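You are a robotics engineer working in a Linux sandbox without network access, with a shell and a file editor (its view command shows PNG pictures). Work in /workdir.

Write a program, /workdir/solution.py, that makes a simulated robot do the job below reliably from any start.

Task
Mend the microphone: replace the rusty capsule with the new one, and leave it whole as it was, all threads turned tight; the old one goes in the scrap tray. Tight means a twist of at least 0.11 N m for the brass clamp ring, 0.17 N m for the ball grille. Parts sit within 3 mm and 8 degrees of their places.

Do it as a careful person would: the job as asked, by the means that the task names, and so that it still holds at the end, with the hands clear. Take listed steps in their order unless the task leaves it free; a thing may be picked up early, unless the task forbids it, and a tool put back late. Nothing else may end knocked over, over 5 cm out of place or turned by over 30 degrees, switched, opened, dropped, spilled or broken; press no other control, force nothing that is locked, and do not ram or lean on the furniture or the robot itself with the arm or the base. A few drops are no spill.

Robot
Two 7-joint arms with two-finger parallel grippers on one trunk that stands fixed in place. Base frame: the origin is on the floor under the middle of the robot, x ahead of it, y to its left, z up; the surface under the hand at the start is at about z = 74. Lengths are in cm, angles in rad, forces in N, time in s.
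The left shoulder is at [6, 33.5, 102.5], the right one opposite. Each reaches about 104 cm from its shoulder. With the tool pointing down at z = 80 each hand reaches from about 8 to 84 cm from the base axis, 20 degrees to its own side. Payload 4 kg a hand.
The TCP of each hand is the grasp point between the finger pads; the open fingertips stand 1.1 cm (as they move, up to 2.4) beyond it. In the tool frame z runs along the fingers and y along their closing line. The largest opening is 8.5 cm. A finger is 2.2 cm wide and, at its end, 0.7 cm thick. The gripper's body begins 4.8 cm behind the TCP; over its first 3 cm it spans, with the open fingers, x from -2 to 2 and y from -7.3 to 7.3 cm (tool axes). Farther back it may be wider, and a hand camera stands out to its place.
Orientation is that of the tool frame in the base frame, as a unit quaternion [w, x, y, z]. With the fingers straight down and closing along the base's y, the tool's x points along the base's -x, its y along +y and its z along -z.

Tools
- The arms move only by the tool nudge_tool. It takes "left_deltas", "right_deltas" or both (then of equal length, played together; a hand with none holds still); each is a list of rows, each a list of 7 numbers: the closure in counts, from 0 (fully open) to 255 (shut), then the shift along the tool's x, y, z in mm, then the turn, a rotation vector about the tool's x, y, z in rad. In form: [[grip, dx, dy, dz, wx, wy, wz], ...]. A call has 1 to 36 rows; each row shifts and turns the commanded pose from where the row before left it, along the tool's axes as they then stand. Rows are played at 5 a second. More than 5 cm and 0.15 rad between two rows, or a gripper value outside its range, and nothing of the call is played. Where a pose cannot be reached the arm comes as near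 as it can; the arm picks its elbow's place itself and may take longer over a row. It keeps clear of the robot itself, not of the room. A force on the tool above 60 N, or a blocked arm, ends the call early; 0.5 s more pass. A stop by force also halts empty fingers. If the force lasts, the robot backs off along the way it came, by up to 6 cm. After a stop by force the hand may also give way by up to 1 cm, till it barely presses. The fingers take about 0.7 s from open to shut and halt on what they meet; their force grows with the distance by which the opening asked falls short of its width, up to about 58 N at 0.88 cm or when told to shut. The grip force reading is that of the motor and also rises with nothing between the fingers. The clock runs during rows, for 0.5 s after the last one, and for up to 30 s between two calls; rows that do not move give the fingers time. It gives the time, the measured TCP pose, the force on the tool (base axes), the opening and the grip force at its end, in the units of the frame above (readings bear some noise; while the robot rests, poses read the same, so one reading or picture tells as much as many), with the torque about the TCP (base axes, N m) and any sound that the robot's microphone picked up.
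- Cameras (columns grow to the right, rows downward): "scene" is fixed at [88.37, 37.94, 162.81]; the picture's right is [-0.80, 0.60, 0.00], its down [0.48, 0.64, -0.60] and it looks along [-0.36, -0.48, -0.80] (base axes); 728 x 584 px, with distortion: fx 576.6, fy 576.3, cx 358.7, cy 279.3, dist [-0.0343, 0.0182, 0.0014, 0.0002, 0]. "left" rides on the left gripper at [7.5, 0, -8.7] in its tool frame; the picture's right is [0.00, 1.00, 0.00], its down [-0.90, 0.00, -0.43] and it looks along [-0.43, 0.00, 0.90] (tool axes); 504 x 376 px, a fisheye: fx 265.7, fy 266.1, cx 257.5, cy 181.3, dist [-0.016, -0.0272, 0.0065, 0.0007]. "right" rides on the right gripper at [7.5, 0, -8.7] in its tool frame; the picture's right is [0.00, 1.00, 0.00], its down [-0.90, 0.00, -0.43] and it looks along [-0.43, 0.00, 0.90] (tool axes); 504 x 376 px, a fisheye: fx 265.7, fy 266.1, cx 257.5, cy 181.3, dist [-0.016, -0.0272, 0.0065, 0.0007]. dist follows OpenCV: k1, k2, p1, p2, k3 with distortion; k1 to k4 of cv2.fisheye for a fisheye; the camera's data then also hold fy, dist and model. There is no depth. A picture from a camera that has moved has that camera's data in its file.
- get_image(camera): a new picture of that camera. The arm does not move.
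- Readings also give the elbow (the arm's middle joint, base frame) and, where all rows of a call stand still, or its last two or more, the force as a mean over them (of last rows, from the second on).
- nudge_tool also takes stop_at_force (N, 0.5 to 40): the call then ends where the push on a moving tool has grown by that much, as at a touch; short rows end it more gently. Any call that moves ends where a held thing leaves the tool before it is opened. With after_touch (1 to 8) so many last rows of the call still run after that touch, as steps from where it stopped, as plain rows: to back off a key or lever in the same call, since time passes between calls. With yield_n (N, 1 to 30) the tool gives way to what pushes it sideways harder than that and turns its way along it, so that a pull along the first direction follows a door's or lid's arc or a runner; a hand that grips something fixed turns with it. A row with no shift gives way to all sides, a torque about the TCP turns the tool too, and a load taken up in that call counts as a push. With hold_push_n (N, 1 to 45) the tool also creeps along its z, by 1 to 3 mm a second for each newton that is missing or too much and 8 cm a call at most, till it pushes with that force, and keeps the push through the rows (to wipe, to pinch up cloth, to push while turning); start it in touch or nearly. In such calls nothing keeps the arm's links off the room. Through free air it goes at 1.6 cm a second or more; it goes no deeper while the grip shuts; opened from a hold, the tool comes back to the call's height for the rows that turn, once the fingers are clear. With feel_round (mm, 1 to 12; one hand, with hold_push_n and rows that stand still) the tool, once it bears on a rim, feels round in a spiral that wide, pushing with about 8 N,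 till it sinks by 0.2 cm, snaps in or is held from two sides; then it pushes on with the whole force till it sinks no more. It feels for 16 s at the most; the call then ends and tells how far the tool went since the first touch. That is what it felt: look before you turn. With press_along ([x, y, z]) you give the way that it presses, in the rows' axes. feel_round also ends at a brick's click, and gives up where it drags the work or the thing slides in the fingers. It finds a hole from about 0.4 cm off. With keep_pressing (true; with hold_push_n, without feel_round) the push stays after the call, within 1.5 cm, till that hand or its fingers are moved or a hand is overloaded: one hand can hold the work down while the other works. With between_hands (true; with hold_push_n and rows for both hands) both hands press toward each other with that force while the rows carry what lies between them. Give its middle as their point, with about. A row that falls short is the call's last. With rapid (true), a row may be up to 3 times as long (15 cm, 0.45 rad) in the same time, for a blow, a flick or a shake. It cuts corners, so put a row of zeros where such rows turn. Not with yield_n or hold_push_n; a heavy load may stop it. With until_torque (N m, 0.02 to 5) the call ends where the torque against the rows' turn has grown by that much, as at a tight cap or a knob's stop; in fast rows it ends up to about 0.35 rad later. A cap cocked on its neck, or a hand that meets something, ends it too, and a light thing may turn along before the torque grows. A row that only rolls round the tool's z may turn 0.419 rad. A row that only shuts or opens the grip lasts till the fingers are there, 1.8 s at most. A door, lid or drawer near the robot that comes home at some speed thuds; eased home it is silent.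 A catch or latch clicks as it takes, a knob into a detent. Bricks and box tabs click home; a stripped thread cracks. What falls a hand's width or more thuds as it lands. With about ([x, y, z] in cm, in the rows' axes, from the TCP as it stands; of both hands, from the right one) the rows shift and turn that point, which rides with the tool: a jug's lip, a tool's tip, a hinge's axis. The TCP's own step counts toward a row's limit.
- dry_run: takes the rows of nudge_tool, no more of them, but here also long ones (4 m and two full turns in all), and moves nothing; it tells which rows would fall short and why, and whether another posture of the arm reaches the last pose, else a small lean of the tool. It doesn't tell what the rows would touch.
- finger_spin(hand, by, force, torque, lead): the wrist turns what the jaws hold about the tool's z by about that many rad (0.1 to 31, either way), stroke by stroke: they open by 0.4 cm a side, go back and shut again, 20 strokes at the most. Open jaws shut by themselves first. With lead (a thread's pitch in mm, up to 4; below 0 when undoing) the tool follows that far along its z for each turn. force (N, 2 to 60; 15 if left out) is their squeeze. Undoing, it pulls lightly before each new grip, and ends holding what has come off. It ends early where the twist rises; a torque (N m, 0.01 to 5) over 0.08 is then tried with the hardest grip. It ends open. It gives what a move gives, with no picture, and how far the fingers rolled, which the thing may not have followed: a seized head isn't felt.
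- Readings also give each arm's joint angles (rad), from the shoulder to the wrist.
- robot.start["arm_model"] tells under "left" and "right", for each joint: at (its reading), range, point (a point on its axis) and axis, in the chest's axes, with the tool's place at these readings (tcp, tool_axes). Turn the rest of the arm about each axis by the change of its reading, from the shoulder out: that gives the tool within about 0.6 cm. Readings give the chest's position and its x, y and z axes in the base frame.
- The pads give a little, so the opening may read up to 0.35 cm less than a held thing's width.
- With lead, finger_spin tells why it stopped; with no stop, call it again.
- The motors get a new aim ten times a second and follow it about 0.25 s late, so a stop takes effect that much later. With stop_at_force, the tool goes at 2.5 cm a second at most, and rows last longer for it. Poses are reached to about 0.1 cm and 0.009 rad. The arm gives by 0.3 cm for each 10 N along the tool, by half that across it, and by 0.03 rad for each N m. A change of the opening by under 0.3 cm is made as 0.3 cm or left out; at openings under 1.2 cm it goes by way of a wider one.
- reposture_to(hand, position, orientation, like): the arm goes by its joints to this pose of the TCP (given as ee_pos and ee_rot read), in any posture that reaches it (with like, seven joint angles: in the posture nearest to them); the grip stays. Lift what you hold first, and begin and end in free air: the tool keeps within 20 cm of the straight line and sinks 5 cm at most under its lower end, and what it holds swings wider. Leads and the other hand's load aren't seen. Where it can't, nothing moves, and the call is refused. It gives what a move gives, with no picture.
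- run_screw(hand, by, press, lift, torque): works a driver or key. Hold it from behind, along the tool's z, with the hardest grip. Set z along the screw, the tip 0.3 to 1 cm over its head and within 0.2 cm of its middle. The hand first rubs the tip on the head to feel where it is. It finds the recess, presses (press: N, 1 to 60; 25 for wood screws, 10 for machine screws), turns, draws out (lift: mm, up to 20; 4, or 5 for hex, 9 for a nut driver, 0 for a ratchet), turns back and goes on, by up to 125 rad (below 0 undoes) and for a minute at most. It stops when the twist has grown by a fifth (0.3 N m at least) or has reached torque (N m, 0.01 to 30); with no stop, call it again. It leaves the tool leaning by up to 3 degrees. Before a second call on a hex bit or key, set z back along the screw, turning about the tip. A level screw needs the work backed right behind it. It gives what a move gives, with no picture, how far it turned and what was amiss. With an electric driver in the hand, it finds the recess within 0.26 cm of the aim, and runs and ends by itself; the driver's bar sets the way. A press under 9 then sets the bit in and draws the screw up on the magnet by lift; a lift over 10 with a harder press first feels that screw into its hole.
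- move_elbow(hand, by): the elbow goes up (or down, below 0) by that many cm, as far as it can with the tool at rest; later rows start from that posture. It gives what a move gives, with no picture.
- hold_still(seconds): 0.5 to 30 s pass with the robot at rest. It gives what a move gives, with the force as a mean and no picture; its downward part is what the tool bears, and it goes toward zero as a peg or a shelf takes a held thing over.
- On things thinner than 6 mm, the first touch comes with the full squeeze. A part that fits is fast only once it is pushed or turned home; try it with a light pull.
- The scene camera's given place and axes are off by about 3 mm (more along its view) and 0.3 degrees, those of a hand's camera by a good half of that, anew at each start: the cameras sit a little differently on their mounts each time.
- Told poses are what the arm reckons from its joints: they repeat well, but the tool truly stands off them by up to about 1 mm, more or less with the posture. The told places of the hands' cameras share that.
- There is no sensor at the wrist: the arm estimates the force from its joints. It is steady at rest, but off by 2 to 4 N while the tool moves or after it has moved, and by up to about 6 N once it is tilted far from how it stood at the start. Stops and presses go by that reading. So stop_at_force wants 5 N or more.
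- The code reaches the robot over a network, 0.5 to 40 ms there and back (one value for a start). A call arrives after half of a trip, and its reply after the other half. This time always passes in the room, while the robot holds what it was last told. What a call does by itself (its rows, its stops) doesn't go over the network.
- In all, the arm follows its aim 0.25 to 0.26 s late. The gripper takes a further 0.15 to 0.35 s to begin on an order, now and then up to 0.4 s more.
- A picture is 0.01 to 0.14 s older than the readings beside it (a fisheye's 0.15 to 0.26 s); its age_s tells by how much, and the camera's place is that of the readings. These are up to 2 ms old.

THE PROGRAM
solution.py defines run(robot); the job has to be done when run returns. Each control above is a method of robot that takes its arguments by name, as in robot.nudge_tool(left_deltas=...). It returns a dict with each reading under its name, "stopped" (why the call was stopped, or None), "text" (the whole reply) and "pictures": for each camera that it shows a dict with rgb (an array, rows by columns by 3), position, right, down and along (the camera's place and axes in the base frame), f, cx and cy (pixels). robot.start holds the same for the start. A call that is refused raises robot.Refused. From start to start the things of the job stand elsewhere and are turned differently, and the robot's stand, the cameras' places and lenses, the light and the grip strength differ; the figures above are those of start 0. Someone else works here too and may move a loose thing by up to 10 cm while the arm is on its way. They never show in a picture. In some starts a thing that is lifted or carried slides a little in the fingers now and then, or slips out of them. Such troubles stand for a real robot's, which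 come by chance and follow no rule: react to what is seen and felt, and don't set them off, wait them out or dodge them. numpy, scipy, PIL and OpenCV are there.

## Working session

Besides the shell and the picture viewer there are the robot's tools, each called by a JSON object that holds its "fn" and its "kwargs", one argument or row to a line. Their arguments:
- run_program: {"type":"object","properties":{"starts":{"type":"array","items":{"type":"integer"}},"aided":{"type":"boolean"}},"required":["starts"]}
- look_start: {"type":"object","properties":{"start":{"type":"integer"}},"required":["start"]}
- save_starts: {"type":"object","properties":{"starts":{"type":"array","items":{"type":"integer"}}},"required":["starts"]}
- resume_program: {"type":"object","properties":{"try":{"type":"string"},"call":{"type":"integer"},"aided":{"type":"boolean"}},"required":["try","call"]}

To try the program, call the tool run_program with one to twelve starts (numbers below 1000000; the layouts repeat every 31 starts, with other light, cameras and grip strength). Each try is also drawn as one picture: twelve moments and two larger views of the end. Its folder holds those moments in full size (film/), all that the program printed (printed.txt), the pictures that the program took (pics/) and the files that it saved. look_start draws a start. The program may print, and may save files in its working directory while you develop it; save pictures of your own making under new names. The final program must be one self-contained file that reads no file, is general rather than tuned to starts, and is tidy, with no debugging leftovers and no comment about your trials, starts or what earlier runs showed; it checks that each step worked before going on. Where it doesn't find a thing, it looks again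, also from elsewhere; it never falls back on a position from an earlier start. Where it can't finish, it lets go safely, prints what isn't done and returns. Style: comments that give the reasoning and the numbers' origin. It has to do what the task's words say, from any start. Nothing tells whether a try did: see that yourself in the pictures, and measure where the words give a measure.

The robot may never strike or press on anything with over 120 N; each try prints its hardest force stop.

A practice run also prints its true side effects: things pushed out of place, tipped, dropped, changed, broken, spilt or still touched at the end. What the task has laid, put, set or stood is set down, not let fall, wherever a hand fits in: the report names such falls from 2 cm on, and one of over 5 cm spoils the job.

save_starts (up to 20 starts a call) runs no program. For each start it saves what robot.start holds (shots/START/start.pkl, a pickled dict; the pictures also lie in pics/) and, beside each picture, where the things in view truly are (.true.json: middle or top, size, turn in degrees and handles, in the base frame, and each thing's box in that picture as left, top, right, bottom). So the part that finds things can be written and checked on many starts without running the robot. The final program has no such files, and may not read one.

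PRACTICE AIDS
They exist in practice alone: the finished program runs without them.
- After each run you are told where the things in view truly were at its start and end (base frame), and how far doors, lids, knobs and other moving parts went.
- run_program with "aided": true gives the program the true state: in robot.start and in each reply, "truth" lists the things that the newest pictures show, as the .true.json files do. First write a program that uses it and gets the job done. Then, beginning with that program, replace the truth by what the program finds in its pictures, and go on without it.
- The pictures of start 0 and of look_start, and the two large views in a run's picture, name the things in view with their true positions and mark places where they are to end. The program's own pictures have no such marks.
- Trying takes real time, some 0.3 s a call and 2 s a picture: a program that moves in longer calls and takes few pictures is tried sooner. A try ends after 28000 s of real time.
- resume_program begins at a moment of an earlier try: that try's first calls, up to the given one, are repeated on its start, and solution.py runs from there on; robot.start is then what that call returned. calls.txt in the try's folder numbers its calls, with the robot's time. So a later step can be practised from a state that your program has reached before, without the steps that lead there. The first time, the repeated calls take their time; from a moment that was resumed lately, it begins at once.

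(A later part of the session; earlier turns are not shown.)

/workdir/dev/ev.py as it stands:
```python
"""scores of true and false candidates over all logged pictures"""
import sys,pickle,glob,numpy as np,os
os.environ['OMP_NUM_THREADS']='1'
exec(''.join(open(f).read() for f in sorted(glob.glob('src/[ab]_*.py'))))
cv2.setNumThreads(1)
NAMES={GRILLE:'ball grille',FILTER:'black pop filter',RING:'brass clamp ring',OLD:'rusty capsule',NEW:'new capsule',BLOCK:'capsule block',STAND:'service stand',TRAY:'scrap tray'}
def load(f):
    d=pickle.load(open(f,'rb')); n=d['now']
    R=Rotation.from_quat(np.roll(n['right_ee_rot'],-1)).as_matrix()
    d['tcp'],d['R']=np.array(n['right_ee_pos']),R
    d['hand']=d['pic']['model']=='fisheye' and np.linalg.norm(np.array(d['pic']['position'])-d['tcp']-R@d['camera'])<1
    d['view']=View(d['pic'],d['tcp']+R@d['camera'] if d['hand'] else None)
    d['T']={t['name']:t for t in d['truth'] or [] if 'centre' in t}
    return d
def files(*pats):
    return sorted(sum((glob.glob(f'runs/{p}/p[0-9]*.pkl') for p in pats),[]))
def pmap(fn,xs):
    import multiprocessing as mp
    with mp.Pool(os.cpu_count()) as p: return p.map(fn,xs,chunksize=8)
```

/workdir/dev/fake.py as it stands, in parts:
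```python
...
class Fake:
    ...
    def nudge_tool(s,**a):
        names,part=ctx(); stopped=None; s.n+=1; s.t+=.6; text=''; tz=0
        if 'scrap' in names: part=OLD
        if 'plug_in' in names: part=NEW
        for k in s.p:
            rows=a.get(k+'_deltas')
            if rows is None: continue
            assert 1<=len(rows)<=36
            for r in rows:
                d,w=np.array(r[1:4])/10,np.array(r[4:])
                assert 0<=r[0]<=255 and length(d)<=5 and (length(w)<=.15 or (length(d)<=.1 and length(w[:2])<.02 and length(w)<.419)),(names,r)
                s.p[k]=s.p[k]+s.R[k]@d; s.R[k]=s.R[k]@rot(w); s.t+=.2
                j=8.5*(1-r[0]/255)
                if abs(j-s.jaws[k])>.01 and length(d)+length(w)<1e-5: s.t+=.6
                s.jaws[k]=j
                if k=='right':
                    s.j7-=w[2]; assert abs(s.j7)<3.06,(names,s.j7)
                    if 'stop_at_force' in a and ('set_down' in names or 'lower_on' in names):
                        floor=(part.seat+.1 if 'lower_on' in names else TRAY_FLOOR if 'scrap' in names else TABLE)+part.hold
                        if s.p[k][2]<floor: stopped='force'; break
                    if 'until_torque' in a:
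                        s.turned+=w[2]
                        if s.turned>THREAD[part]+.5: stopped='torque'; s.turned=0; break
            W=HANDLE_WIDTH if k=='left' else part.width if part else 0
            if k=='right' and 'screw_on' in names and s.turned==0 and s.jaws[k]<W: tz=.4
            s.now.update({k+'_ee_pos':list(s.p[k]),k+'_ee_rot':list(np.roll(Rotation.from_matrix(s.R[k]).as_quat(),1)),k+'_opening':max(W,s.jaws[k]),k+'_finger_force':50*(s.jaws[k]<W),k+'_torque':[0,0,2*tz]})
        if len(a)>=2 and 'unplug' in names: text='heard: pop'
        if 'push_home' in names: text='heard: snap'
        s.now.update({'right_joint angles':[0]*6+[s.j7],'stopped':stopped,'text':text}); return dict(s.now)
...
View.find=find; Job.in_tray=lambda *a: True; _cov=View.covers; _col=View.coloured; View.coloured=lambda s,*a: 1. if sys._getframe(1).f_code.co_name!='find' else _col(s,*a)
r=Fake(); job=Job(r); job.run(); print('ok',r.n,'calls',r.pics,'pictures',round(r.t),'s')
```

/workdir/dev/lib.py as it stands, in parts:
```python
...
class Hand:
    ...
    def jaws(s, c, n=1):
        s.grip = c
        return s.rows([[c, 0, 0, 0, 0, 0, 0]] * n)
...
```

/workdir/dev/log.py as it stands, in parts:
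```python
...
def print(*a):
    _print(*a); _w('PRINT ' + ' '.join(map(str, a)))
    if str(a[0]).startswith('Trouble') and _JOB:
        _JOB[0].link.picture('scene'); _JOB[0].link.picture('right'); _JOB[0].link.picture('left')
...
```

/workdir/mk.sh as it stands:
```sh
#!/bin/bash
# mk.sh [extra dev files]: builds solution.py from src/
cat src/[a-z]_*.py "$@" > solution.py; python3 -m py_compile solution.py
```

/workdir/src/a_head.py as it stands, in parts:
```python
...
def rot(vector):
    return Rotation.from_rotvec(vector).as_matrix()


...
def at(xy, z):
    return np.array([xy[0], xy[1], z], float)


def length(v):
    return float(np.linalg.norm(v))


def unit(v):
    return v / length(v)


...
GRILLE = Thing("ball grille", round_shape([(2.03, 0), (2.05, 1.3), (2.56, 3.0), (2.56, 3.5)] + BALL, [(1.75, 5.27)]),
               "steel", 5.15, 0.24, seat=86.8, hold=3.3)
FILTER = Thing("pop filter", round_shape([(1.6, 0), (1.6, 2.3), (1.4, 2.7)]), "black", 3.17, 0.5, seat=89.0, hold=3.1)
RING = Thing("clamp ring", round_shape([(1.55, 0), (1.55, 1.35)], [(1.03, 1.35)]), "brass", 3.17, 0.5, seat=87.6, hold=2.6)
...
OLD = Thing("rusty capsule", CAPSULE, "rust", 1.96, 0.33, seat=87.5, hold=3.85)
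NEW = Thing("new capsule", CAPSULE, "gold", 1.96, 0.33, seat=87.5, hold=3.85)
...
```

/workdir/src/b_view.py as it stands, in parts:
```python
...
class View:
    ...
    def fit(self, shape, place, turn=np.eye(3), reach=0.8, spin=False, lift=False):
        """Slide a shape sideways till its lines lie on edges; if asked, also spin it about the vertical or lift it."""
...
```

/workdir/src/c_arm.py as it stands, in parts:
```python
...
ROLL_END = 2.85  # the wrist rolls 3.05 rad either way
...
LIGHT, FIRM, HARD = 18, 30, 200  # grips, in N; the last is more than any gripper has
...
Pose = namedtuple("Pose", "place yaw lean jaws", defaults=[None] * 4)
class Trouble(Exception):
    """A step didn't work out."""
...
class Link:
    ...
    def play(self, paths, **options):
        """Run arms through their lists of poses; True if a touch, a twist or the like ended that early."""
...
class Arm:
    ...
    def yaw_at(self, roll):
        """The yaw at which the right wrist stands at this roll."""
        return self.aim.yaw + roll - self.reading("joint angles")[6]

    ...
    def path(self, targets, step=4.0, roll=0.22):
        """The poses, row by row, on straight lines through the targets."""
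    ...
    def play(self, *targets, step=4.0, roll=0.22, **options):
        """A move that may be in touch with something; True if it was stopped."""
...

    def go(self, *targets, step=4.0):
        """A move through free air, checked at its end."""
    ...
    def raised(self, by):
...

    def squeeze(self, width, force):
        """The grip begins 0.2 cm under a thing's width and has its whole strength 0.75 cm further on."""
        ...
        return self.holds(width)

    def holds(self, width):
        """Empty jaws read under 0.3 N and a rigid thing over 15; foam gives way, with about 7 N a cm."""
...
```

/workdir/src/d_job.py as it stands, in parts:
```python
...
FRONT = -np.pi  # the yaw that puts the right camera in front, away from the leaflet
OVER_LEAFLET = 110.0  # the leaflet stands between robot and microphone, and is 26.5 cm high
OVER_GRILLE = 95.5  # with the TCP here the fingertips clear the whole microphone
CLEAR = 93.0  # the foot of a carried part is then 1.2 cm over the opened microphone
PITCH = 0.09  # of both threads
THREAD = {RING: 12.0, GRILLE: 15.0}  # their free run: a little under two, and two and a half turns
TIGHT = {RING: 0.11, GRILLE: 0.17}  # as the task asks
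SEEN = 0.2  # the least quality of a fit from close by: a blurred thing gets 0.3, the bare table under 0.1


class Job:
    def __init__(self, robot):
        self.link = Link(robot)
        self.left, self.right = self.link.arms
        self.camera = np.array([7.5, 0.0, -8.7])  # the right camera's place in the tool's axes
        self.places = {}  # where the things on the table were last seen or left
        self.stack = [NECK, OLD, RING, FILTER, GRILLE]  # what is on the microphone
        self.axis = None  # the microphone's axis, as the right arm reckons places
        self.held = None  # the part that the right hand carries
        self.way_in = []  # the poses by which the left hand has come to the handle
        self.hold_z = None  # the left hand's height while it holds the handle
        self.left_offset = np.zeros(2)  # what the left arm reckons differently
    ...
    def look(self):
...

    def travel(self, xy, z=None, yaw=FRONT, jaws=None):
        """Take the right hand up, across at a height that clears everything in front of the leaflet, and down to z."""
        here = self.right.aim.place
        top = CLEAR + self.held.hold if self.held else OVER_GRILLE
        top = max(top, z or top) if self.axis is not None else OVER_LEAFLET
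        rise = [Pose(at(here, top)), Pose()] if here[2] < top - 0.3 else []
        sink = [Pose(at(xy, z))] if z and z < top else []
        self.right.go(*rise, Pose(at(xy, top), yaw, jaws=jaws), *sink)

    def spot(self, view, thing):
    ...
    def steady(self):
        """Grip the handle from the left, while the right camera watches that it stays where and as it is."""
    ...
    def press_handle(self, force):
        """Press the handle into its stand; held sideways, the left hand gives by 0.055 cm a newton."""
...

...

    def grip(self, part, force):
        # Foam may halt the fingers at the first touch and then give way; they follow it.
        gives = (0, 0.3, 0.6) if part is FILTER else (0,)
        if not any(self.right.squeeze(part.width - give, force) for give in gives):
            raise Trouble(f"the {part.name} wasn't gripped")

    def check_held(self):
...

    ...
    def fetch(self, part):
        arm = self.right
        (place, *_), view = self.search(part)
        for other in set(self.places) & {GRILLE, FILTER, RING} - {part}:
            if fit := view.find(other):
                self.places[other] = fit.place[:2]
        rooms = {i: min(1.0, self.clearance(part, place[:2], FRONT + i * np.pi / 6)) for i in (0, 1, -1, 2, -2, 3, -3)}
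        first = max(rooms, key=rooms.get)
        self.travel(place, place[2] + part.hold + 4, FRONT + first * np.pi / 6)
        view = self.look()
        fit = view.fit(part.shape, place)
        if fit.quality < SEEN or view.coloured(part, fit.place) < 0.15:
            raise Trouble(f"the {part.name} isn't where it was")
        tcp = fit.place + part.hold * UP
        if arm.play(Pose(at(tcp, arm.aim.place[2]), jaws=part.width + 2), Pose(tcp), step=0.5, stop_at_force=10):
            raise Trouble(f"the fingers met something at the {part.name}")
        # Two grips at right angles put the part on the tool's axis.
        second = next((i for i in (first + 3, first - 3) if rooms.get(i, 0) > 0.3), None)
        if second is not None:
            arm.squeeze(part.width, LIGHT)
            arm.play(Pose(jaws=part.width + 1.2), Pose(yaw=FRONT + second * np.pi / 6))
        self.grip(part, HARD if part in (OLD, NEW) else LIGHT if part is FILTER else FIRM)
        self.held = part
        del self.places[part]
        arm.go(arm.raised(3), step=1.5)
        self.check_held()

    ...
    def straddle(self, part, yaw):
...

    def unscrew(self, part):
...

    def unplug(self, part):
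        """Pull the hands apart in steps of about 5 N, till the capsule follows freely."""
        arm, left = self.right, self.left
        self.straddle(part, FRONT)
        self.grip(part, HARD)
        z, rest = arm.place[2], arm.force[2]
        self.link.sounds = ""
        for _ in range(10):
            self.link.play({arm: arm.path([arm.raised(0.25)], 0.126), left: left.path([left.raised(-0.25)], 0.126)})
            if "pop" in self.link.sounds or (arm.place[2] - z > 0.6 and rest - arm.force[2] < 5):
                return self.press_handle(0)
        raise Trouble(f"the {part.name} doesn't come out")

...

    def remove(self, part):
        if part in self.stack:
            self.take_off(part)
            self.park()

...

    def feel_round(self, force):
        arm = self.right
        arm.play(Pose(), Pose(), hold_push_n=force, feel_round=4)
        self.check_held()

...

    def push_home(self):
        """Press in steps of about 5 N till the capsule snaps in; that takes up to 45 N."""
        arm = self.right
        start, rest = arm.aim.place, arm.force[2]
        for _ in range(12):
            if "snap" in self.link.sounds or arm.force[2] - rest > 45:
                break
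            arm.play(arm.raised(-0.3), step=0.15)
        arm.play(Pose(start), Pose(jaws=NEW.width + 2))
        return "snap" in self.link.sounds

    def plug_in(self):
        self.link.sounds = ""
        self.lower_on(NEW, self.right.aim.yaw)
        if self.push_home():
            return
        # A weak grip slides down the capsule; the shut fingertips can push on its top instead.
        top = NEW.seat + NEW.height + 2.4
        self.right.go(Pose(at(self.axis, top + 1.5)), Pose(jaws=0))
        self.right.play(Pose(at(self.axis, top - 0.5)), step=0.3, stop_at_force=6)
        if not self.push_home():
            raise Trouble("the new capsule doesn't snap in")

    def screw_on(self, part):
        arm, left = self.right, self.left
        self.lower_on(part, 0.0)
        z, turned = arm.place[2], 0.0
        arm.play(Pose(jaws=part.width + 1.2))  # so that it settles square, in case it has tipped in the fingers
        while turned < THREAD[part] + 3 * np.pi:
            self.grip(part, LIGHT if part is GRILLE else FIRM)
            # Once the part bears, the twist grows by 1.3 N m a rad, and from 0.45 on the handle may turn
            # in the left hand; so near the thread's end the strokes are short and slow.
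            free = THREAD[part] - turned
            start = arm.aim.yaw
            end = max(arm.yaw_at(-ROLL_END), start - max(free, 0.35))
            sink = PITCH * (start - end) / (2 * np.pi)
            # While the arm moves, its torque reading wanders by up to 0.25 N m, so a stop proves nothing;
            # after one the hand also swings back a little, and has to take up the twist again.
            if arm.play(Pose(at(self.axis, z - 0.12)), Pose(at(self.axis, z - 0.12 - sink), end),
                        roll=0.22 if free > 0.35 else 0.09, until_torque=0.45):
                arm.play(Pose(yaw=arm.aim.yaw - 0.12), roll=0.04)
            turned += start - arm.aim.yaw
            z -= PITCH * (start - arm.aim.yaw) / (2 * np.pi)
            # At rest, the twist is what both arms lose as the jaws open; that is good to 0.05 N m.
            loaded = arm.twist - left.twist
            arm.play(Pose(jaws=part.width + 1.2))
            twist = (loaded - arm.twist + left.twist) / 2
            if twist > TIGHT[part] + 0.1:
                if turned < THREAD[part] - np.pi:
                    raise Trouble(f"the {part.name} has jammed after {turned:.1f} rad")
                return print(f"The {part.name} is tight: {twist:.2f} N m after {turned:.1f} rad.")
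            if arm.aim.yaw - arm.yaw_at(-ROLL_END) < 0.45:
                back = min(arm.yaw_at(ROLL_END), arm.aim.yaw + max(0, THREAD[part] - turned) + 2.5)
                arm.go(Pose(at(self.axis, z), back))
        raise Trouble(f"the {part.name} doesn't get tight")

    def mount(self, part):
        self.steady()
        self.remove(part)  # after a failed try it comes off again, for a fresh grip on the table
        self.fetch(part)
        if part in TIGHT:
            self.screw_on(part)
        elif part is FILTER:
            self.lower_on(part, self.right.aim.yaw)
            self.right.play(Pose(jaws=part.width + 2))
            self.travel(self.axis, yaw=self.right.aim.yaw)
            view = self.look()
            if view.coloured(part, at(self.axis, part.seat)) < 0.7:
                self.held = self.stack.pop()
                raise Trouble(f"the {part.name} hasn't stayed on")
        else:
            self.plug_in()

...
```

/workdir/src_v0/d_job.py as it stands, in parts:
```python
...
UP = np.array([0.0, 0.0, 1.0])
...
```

```bash
cd /workdir; cp -r src src_v2; python3 - <<'EOF'
import re
p='src/d_job.py'; s=open(p).read()
def rep(a,b):
    global s
    assert s.count(a)==1,(s.count(a),a)
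    s=s.replace(a,b)
rep('''CLEAR = 93.0  # the foot of a carried part is then 1.2 cm over the opened microphone
''','''CLEAR = 94.5  # the foot of a carried part: 2.7 cm over the opened microphone, since it may slide in the fingers
''')
rep('''TIGHT = {RING: 0.11, GRILLE: 0.17}  # as the task asks
''','''TIGHT = {RING: 0.11, GRILLE: 0.17}  # as the task asks
GRIP = {GRILLE: FIRM, FILTER: 0, RING: FIRM, OLD: HARD, NEW: HARD}  # the capsules are pulled and pushed by friction
''')
rep('''    def grip(self, part, force):
        # Foam may halt the fingers at the first touch and then give way; they follow it.
        gives = (0, 0.3, 0.6) if part is FILTER else (0,)
        if not any(self.right.squeeze(part.width - give, force) for give in gives):
''','''    def grip(self, part, force=None):
        # Foam gives way and the fingers follow it, but only as far as needed: squashed flat, it catches on the capsule.
        gives = (0.2, 0.5, 0.8) if part is FILTER else (0,)
        if not any(self.right.squeeze(part.width - give, force or GRIP[part]) for give in gives):
''')
rep('''        self.grip(part, HARD if part in (OLD, NEW) else LIGHT if part is FILTER else FIRM)
''','''        self.grip(part)
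''')
a=s.index('    def unplug(self, part):'); b=s.index('    def remove(self, part):')
s=s[:a]+'''    def pull(self, part):
        """Pull the hands apart in steps of about 5 N; True once the capsule follows freely."""
        arm, left = self.right, self.left
        self.grip(part)
        start, z, rest = arm.aim, arm.place[2], arm.force[2]
        self.link.sounds = ""
        for _ in range(9):
            self.link.play({arm: arm.path([arm.raised(0.25)], 0.126), left: left.path([left.raised(-0.25)], 0.126)})
            if free := "pop" in self.link.sounds or (arm.place[2] - z > 0.6 and rest - arm.force[2] < 5):
                break
        else:
            arm.play(start, Pose(jaws=part.width + 2))
        self.press_handle(0)
        return free

    def unplug(self, part):
        arm = self.right
        self.straddle(part, FRONT)
        if self.pull(part):
            return
        # Stretched far out, the shoulder has only 12 N to spare for a pull. A lean of 0.55 rad draws the
        # wrist in by 16 cm; the TCP then stands a little higher and nearer, so that the pads meet the capsule.
        out = unit(at(self.axis - arm.shoulder[:2], 0))
        slanted = Pose(at(self.axis, OVER_GRILLE) - 0.4 * out, FRONT + np.arctan2(out[1], out[0]), 0.55 * np.cross(out, UP))
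        arm.go(Pose(at(self.axis, OVER_GRILLE)), slanted)
        if arm.play(arm.raised(part.seat + part.hold + 0.25 - OVER_GRILLE), step=0.5, stop_at_force=12):
            raise Trouble(f"the fingers met something at the {part.name}")
        if not self.pull(part):
            raise Trouble(f"the {part.name} doesn't come out")
        arm.play(arm.raised(2), step=0.5)

    def take_off(self, part):
        arm = self.right
        self.steady()
        if part in TIGHT:
            self.unscrew(part)
        elif part is FILTER:
            self.press_handle(10)
            self.straddle(part, FRONT)
            self.grip(part)
        else:
            self.unplug(part)
        over = max(top(self.stack[:-1]) + 1.2 + part.hold, arm.aim.place[2])
        if arm.play(Pose(at(self.axis, over)), step=0.5, stop_at_force=15) and arm.holds(part.width):
            raise Trouble(f"the {part.name} is still fast")
        self.held = self.stack.pop()
        self.check_held()

'''+s[b:]
a=s.index('    def feel_round(self, force):'); b=s.index('    def push_home(self):')
s=s[:a]+'''    def sag(self):
        """How far the carried part has slid down in the fingers; to the hand's camera, that looks like a shift toward it."""
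        arm, part = self.right, self.held
        if part is FILTER:
            return 0.4  # squashed foam has no fixed outline, so it just gets some leeway
        foot = arm.place + part.hold * arm.axes[:, 2]
        toward, across, _ = (self.look().fit(part.shape, foot, rot(arm.aim.lean), 1.2).place - foot) @ arm.axes
        if abs(toward) > 1.0 or abs(across) > 0.45:
            raise Trouble(f"the {part.name} has slid in the fingers")
        return max(0.0, 1.15 * toward)  # the camera is 8.7 cm behind the TCP and 7.5 cm beside it

    def lower_on(self, part, yaw):
        """Lower the carried part along the axis till it bears on its thread or seat, up to 0.3 cm over its place."""
        def sinks(xy, force):
            low = min(home, arm.place[2]) - 0.6
            arm.play(Pose(at(xy, (arm.place[2] + low) / 2)), Pose(at(xy, low)), step=0.3, stop_at_force=force)
            self.check_held()
            return arm.place[2] < home + sag + 0.5

        arm, home = self.right, part.seat + part.hold
        self.travel(self.axis, yaw=yaw)
        self.check_held()
        sag = self.sag()
        arm.go(Pose(at(self.axis, top(self.stack) + part.hold + sag + 0.7)), step=1.5)
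        # The squashed filter springs back as it goes over the capsule, and that is felt as a touch.
        down = sinks(self.axis, 6) or (part is FILTER and sinks(self.axis, 10))
        if not down:
            # The spiral leaves the commanded pose up to 0.8 cm off; the touch after it sets that right.
            arm.play(Pose(), Pose(), hold_push_n=10, feel_round=4)
            down = sinks(arm.place, 6)
        if not down or arm.opening < part.width - 0.25:
            raise Trouble(f"the {part.name} doesn't go down")
        self.stack.append(part)
        self.held = None

'''+s[b:]
a=s.index('    def screw_on(self, part):'); b=s.index('    def mount(self, part):')
s=s[:a]+'''    def screw_on(self, part):
        arm, left = self.right, self.left
        self.lower_on(part, 0.0)
        z = part.seat + part.hold + 0.25
        arm.go(Pose(jaws=part.width + 1.2), Pose(at(self.axis, z)))  # so that it settles square, in case it has slid
        # At the thread's end the twist grows by 1.3 N m a rad, and from 0.45 on the handle may turn in the
        # left hand; so the last strokes are just long enough for 0.25 N m more than is asked.
        short = (TIGHT[part] + 0.25) / 1.3
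        turned, twist, stopped = 0.0, 0.0, False
        while turned < THREAD[part] + 3 * np.pi:
            self.grip(part, LIGHT if part is GRILLE else FIRM)
            # While the arm moves, its torque reading wanders by up to 0.25 N m, so a stop proves nothing,
            # and a short stroke follows it.
            free = 0 if stopped else THREAD[part] - turned
            start = arm.aim.yaw
            end = max(arm.yaw_at(-ROLL_END), start - max(free, short))
            sink = PITCH * (start - end) / (2 * np.pi)
            stopped = arm.play(Pose(at(self.axis, z - 0.12)), Pose(at(self.axis, z - 0.12 - sink), end),
                               **(dict(until_torque=0.45) if free > short else dict(roll=0.09)))
            turned += start - arm.aim.yaw
            z -= PITCH * (start - arm.aim.yaw) / (2 * np.pi)
            # At rest, the twist is what both arms lose as the jaws open. That is good to 0.05 N m, so it
            # takes two strokes whose mean is 0.1 N m more than is asked.
            loaded = arm.twist - left.twist
            arm.play(Pose(jaws=part.width + 1.2))
            before, twist = twist, (loaded - arm.twist + left.twist) / 2
            if (before + twist) / 2 > TIGHT[part] + 0.1:
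                if turned < THREAD[part] - np.pi:
                    raise Trouble(f"the {part.name} has jammed after {turned:.1f} rad")
                return print(f"The {part.name} is tight: {max(before, twist):.2f} N m after {turned:.1f} rad.")
            if arm.aim.yaw - arm.yaw_at(-ROLL_END) < short + 0.1:
                back = min(arm.yaw_at(ROLL_END), arm.aim.yaw + max(0, THREAD[part] - turned) + 2.5)
                arm.go(Pose(at(self.axis, z), back))
        raise Trouble(f"the {part.name} doesn't get tight")

'''+s[b:]
rep('''

class Job:
''','''

def top(stack):
    return max(part.seat + part.height for part in stack)


class Job:
''')
# 'top' is now a function
rep('''        top = CLEAR + self.held.hold if self.held else OVER_GRILLE
        top = max(top, z or top) if self.axis is not None else OVER_LEAFLET
        rise = [Pose(at(here, top)), Pose()] if here[2] < top - 0.3 else []
        sink = [Pose(at(xy, z))] if z and z < top else []
        self.right.go(*rise, Pose(at(xy, top), yaw, jaws=jaws), *sink)
''','''        high = CLEAR + self.held.hold if self.held else OVER_GRILLE
        high = max(high, z or high) if self.axis is not None else OVER_LEAFLET
        rise = [Pose(at(here, high)), Pose()] if here[2] < high - 0.3 else []
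        sink = [Pose(at(xy, z))] if z and z < high else []
        self.right.go(*rise, Pose(at(xy, high), yaw, jaws=jaws), *sink)
''')
rep('''        top = NEW.seat + NEW.height + 2.4
        self.right.go(Pose(at(self.axis, top + 1.5)), Pose(jaws=0))
        self.right.play(Pose(at(self.axis, top - 0.5)), step=0.3, stop_at_force=6)
''','''        z = top([NEW]) + 2.4
        self.right.go(Pose(at(self.axis, z + 1.5)), Pose(jaws=0))
        self.right.play(Pose(at(self.axis, z - 0.5)), step=0.3, stop_at_force=6)
''')
open(p,'w').write(s)
EOF
grep -n "top" src/d_job.py | grep -v stop; cat > dev/sag.py <<'EOF'
exec(open('dev/ev.py').read())
KEY={'filter':FILTER,'ring':RING,'grille':GRILLE,'capsule':NEW}
def one(f):
    import pickle
    d=pickle.load(open(f,'rb'))
    if 'lower_on' not in d['where'].split('/')[-1] and 'sag' not in d['where']: return
    d=load(f)
    if not d['hand']: return
    part=KEY[[w for w in d['where'].split('/') if w.startswith('lower_on')][0].split(':')[1]]
    if part is FILTER: return
    R=d['R']; z=R[:,2]; ax=np.cross(-UP,z); lean=ax/max(1e-9,length(ax))*np.arcsin(min(1,length(ax)))
    foot=d['tcp']+part.hold*z
    a=d['view'].fit(part.shape,foot,reach=1.0); b=d['view'].fit(part.shape,foot,rot(lean),1.2)
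    t=d['T'].get(NAMES[part]); tr=None
    if t: tr=((np.array(t['centre'])-d['tcp'])@R-[0,0,part.hold-part.height/2]).round(2),t['tilt']
    return f"{f[5:18]} {part.name:12s} lean {length(lean):.2f} old {((a.place-foot)@R)[:2].round(2)} q{a.quality:.2f} new {((b.place-foot)@R)[:2].round(2)} q{b.quality:.2f} true {tr}"
for r in sorted(filter(None,pmap(one,files(*sys.argv[1:]))),key=lambda r:r.split()[1:3]): print(r)
EOF
python3 dev/sag.py '031*' '029*'
```

```text
22:def top(stack):
56:        """A thing's fit in a view, or None. From afar, the new capsule is told by its block and its gold top."""
276:            # At the top of its thread a part blocks unless it is drawn up, so each stroke draws it by 1.5 mm,
329:        over = max(top(self.stack[:-1]) + 1.2 + part.hold, arm.aim.place[2])
393:        arm.go(Pose(at(self.axis, top(self.stack) + part.hold + sag + 0.7)), step=1.5)
421:        # A weak grip slides down the capsule; the shut fingertips can push on its top instead.
422:        z = top([NEW]) + 2.4
031_start207/ ball grille  lean 0.06 old [-0.3  -0.17] q0.38 new [-0.02 -0.04] q0.46 true (array([ 0.02,  0.1 , -0.12]), 4)
031_start209/ ball grille  lean 0.01 old [-0.04  0.01] q0.49 new [-0.06 -0.  ] q0.50 true (array([-0.04,  0.01, -0.01]), 0)
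031_start212/ ball grille  lean 0.01 old [-0.04  0.05] q0.50 new [-0.03  0.04] q0.50 true (array([-0.06, -0.09, -0.04]), 0)
031_start213/ ball grille  lean 0.00 old [-0.08  0.07] q0.48 new [-0.08  0.06] q0.47 true (array([-0.06, -0.03, -0.12]), 0)
031_start214/ ball grille  lean 0.00 old [-0.01  0.05] q0.53 new [0.   0.02] q0.51 true (array([-0.01,  0.02,  0.02]), 1)
031_start215/ ball grille  lean 0.00 old [0.04 0.06] q0.46 new [0.04 0.02] q0.41 true (array([0.08, 0.01, 0.08]), 1)
031_start216/ ball grille  lean 0.00 old [-0.06 -0.01] q0.44 new [-0.05 -0.02] q0.45 true (array([ 0.03, -0.05,  0.01]), 0)
031_start217/ ball grille  lean 0.00 old [0.34 0.1 ] q0.45 new [0.23 0.06] q0.46 true (array([-0.07,  0.04,  0.45]), 2)
031_start217/ ball grille  lean 0.00 old [0.03 0.11] q0.46 new [0.04 0.1 ] q0.46 true (array([-0.04, -0.07,  0.06]), 0)
031_start218/ ball grille  lean 0.00 old [-0.01  0.05] q0.61 new [0.   0.05] q0.59 true (array([-0.01,  0.08,  0.1 ]), 1)
031_start219/ ball grille  lean 0.00 old [-0.12 -0.01] q0.39 new [-0.13 -0.01] q0.39 true (array([-0.02, -0.04, -0.11]), 0)
031_start220/ ball grille  lean 0.00 old [ 0.02 -0.02] q0.48 new [ 0.01 -0.01] q0.48 true (array([ 0.03, -0.09,  0.05]), 0)
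031_start221/ ball grille  lean 0.00 old [-0.04  0.  ] q0.49 new [-0.02  0.02] q0.50 true (array([-0.01, -0.03, -0.01]), 0)
031_start207/ clamp ring   lean 0.05 old [-0.01 -0.05] q0.70 new [-0.05 -0.03] q0.72 true (array([-0.09, -0.02,  0.05]), 3)
031_start209/ clamp ring   lean 0.00 old [-0.05 -0.02] q0.75 new [-0.05 -0.01] q0.75 true (array([ 0.05, -0.02,  0.19]), 0)
031_start212/ clamp ring   lean 0.01 old [-0.17 -0.01] q0.75 new [-0.16 -0.  ] q0.75 true (array([ 0.06,  0.01, -0.17]), 0)
031_start213/ clamp ring   lean 0.00 old [-0.05  0.06] q0.74 new [-0.05  0.06] q0.74 true (array([-0.05,  0.06, -0.03]), 0)
031_start214/ clamp ring   lean 0.00 old [-0.13  0.02] q0.74 new [-0.13  0.02] q0.74 true (array([-0.04,  0.06, -0.13]), 0)
031_start215/ clamp ring   lean 0.00 old [-0.02  0.01] q0.72 new [-0.02  0.01] q0.73 true (array([ 0.11,  0.06, -0.03]), 0)
031_start216/ clamp ring   lean 0.00 old [-0.21 -0.02] q0.75 new [-0.21 -0.01] q0.76 true (array([-0.02, -0.08, -0.15]), 0)
031_start217/ clamp ring   lean 0.00 old [-0.08  0.09] q0.75 new [-0.08  0.09] q0.75 true (array([ 0.03, -0.02, -0.05]), 0)
031_start218/ clamp ring   lean 0.00 old [-0.41  0.  ] q0.54 new [-0.41  0.  ] q0.55 true (array([ 0.01, -0.06, -0.43]), 0)
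031_start219/ clamp ring   lean 0.00 old [-0.16 -0.01] q0.76 new [-0.17 -0.01] q0.76 true (array([-0.04,  0.05, -0.06]), 0)
031_start220/ clamp ring   lean 0.00 old [ 0.01 -0.01] q0.76 new [ 0.01 -0.01] q0.76 true (array([0.08, 0.02, 0.08]), 0)
031_start221/ clamp ring   lean 0.01 old [-0.1   0.03] q0.74 new [-0.1   0.03] q0.74 true (array([ 0.05,  0.11, -0.07]), 0)
031_start207/ new capsule  lean 0.06 old [-0.18 -0.2 ] q0.55 new [-0.09 -0.04] q0.60 true (array([-0.02, -0.07,  0.1 ]), 4)
031_start209/ new capsule  lean 0.00 old [-0.09 -0.05] q0.52 new [-0.09 -0.04] q0.52 true (array([ 0.08,  0.03, -0.08]), 1)
031_start212/ new capsule  lean 0.01 old [ 0.03 -0.03] q0.52 new [ 0.02 -0.  ] q0.52 true (array([ 0.05,  0.  , -0.05]), 1)
031_start213/ new capsule  lean 0.01 old [ 0.07 -0.03] q0.59 new [ 0.06 -0.03] q0.55 true (array([ 0.08, -0.06, -0.03]), 0)
031_start214/ new capsule  lean 0.00 old [-0.17 -0.03] q0.59 new [-0.16 -0.02] q0.59 true (array([-0.06,  0.09, -0.02]), 0)
031_start215/ new capsule  lean 0.00 old [-0.09  0.  ] q0.53 new [-0.09  0.01] q0.53 true (array([ 0.06, -0.09, -0.08]), 0)
031_start216/ new capsule  lean 0.00 old [-0.05  0.  ] q0.58 new [-0.06  0.01] q0.57 true (array([-0.02, -0.04, -0.03]), 0)
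031_start217/ new capsule  lean 0.00 old [0.05 0.08] q0.61 new [0.05 0.08] q0.61 true (array([ 0.04, -0.04,  0.05]), 0)
031_start218/ new capsule  lean 0.00 old [-0.08  0.03] q0.63 new [-0.08  0.03] q0.59 true (array([ 0.03, -0.05, -0.05]), 0)
031_start219/ new capsule  lean 0.00 old [-0.03 -0.04] q0.53 new [-0.02 -0.02] q0.55 true (array([-0.05, -0.06,  0.04]), 0)
031_start220/ new capsule  lean 0.00 old [ 0.01 -0.04] q0.53 new [ 0.01 -0.02] q0.55 true (array([0.11, 0.  , 0.02]), 0)
031_start221/ new capsule  lean 0.01 old [ 0.02 -0.02] q0.65 new [ 0.01 -0.02] q0.62 true (array([ 0.19, -0.04, -0.1 ]), 0)
```

```bash
cd /workdir; sed -i 's/return arm.place\[2\] < home + sag + 0.5/return arm.place[2] < home + sag + 0.6/' src/d_job.py
cat > dev/slant.py <<'EOF'

# ---- dev experiment: force the leaning pull
_pull0 = Job.pull
def _pull(self, part):
    if length(self.right.aim.lean) < 0.4:
        self.right.play(Pose(jaws=part.width + 2)); return False
    return _pull0(self, part)
Job.pull = _pull
EOF
python3 - <<'EOF'
p='dev/fake.py'; s=open(p).read()
s=s.replace("""                    if 'until_torque' in a:
                        s.turned+=w[2]
                        if s.turned>THREAD[part]+.5: stopped='torque'; s.turned=0; break
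""","""                    if 'lower_on' in names: s.turned=0
                    elif 'screw_on' in names and s.jaws[k]<part.width: s.turned+=w[2]
""").replace("s.turned==0 and s.jaws[k]<W: tz=.4","s.turned>THREAD[part]+.5 and s.jaws[k]<W: tz=.35")
s=s.replace("r=Fake();","if len(sys.argv)>2: exec(open(sys.argv[2]).read())\nr=Fake();")
open(p,'w').write(s)
EOF
python3 dev/fake.py 0; python3 dev/fake.py 3 dev/slant.py; ls shots | head -40 | tr '\n' ' '; python3 - <<'EOF'
import glob,json
for s in range(31):
    for k in (s,s+31,s+62):
        f=glob.glob(f'/workdir/shots/{k}/pics/*scene*.true.json')
        if f:
            T=json.load(open(f[0])); T=T if isinstance(T,list) else T.get('things',T)
            d={t['name']:t.get('centre',t.get('top')) for t in T}
            print(s,[round(x) for x in d['service stand'][:2]],[round(x) for x in d['scrap tray'][:2]],[round(x) for x in d['capsule block'][:2]]); break
EOF
```

```text
The clamp ring is tight: 0.35 N m after 12.8 rad.
The ball grille is tight: 0.35 N m after 16.0 rad.
The microphone is mended.
ok 152 calls 28 pictures 340 s
The clamp ring is tight: 0.35 N m after 12.8 rad.
The ball grille is tight: 0.35 N m after 16.0 rad.
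The microphone is mended.
ok 156 calls 28 pictures 352 s
0 1 10 11 12 13 14 15 16 17 18 19 2 20 21 22 23 24 25 26 27 28 29 3 30 4 5 6 7 8 9 Traceback (most recent call last):
  File "<stdin>", line 8, in <module>
KeyError: 'service stand'
```

```bash
cd /workdir; python3 - <<'EOF'
import glob,json,numpy as np
for s in range(31):
    d={}
    for f in glob.glob(f'/workdir/shots/{s}/pics/*.true.json'):
        T=json.load(open(f)); T=T if isinstance(T,list) else T.get('things',T)
        d.update({t['name']:t.get('centre',t.get('top')) for t in T})
    g=lambda n:[round(x) for x in d[n][:2]] if d.get(n) else None
    m=g('service stand') or g('ball grille') or g('microphone handle')
    print(s,'mic',m,round(float(np.hypot(m[0]-6,m[1]+33)),1),'tray',g('scrap tray'),'block',g('capsule block'), [n for n in range(230,330) if n%31==s])
EOF
./mk.sh dev/log.py dev/slant.py; echo 214 207 | awk '{print $1%31,$2%31}'
```

```text
0 mic [59, -4] 60.4 tray [57, 22] block None [248, 279, 310]
1 mic [64, 1] 67.2 tray [69, 20] block None [249, 280, 311]
2 mic [64, 1] 67.2 tray [69, 22] block None [250, 281, 312]
3 mic [59, -9] 58.2 tray [62, 17] block [62, -28] [251, 282, 313]
4 mic [59, -4] 60.4 tray [64, 18] block None [252, 283, 314]
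5 mic [59, -9] 58.2 tray [60, 13] block None [253, 284, 315]
6 mic [59, -9] 58.2 tray [62, 12] block [62, -24] [254, 285, 316]
7 mic [59, -9] 58.2 tray [60, 14] block [60, -23] [255, 286, 317]
8 mic [59, -4] 60.4 tray [63, 17] block [61, -17] [256, 287, 318]
9 mic [69, -14] 65.8 tray [72, 3] block [71, -31] [257, 288, 319]
10 mic [59, -4] 60.4 tray [60, 17] block [62, -19] [258, 289, 320]
11 mic [59, -4] 60.4 tray [58, 21] block None [259, 290, 321]
12 mic [59, 6] 65.8 tray [64, 29] block [64, -14] [260, 291, 322]
13 mic [64, -14] 61.0 tray [64, 4] block [61, -33] [230, 261, 292, 323]
14 mic [59, 6] 65.8 tray [62, 30] block None [231, 262, 293, 324]
15 mic [59, -14] 56.3 tray [62, 6] block None [232, 263, 294, 325]
16 mic [59, -4] 60.4 tray [53, 12] block [60, -25] [233, 264, 295, 326]
17 mic [59, -4] 60.4 tray [61, 13] block [64, -16] [234, 265, 296, 327]
18 mic [59, 6] 65.8 tray [59, 28] block [57, -11] [235, 266, 297, 328]
19 mic [69, -9] 67.4 tray [67, 12] block None [236, 267, 298, 329]
20 mic [69, -14] 65.8 tray [64, 2] block None [237, 268, 299]
21 mic [64, 6] 69.9 tray [64, 30] block [62, -11] [238, 269, 300]
22 mic [64, 1] 67.2 tray [69, 20] block None [239, 270, 301]
23 mic [64, -14] 61.0 tray [66, 3] block None [240, 271, 302]
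24 mic [69, -9] 67.4 tray [71, 7] block [73, -26] [241, 272, 303]
25 mic [59, 6] 65.8 tray [52, 26] block [64, -6] [242, 273, 304]
26 mic [59, 1] 63.0 tray [64, 18] block [60, -17] [243, 274, 305]
27 mic [59, -9] 58.2 tray [60, 8] block [58, -28] [244, 275, 306]
28 mic [64, -4] 64.8 tray [69, 13] block None [245, 276, 307]
29 mic [64, -4] 64.8 tray [66, 14] block None [246, 277, 308]
30 mic [59, -9] 58.2 tray [54, 14] block [63, -28] [247, 278, 309]
28 21
```

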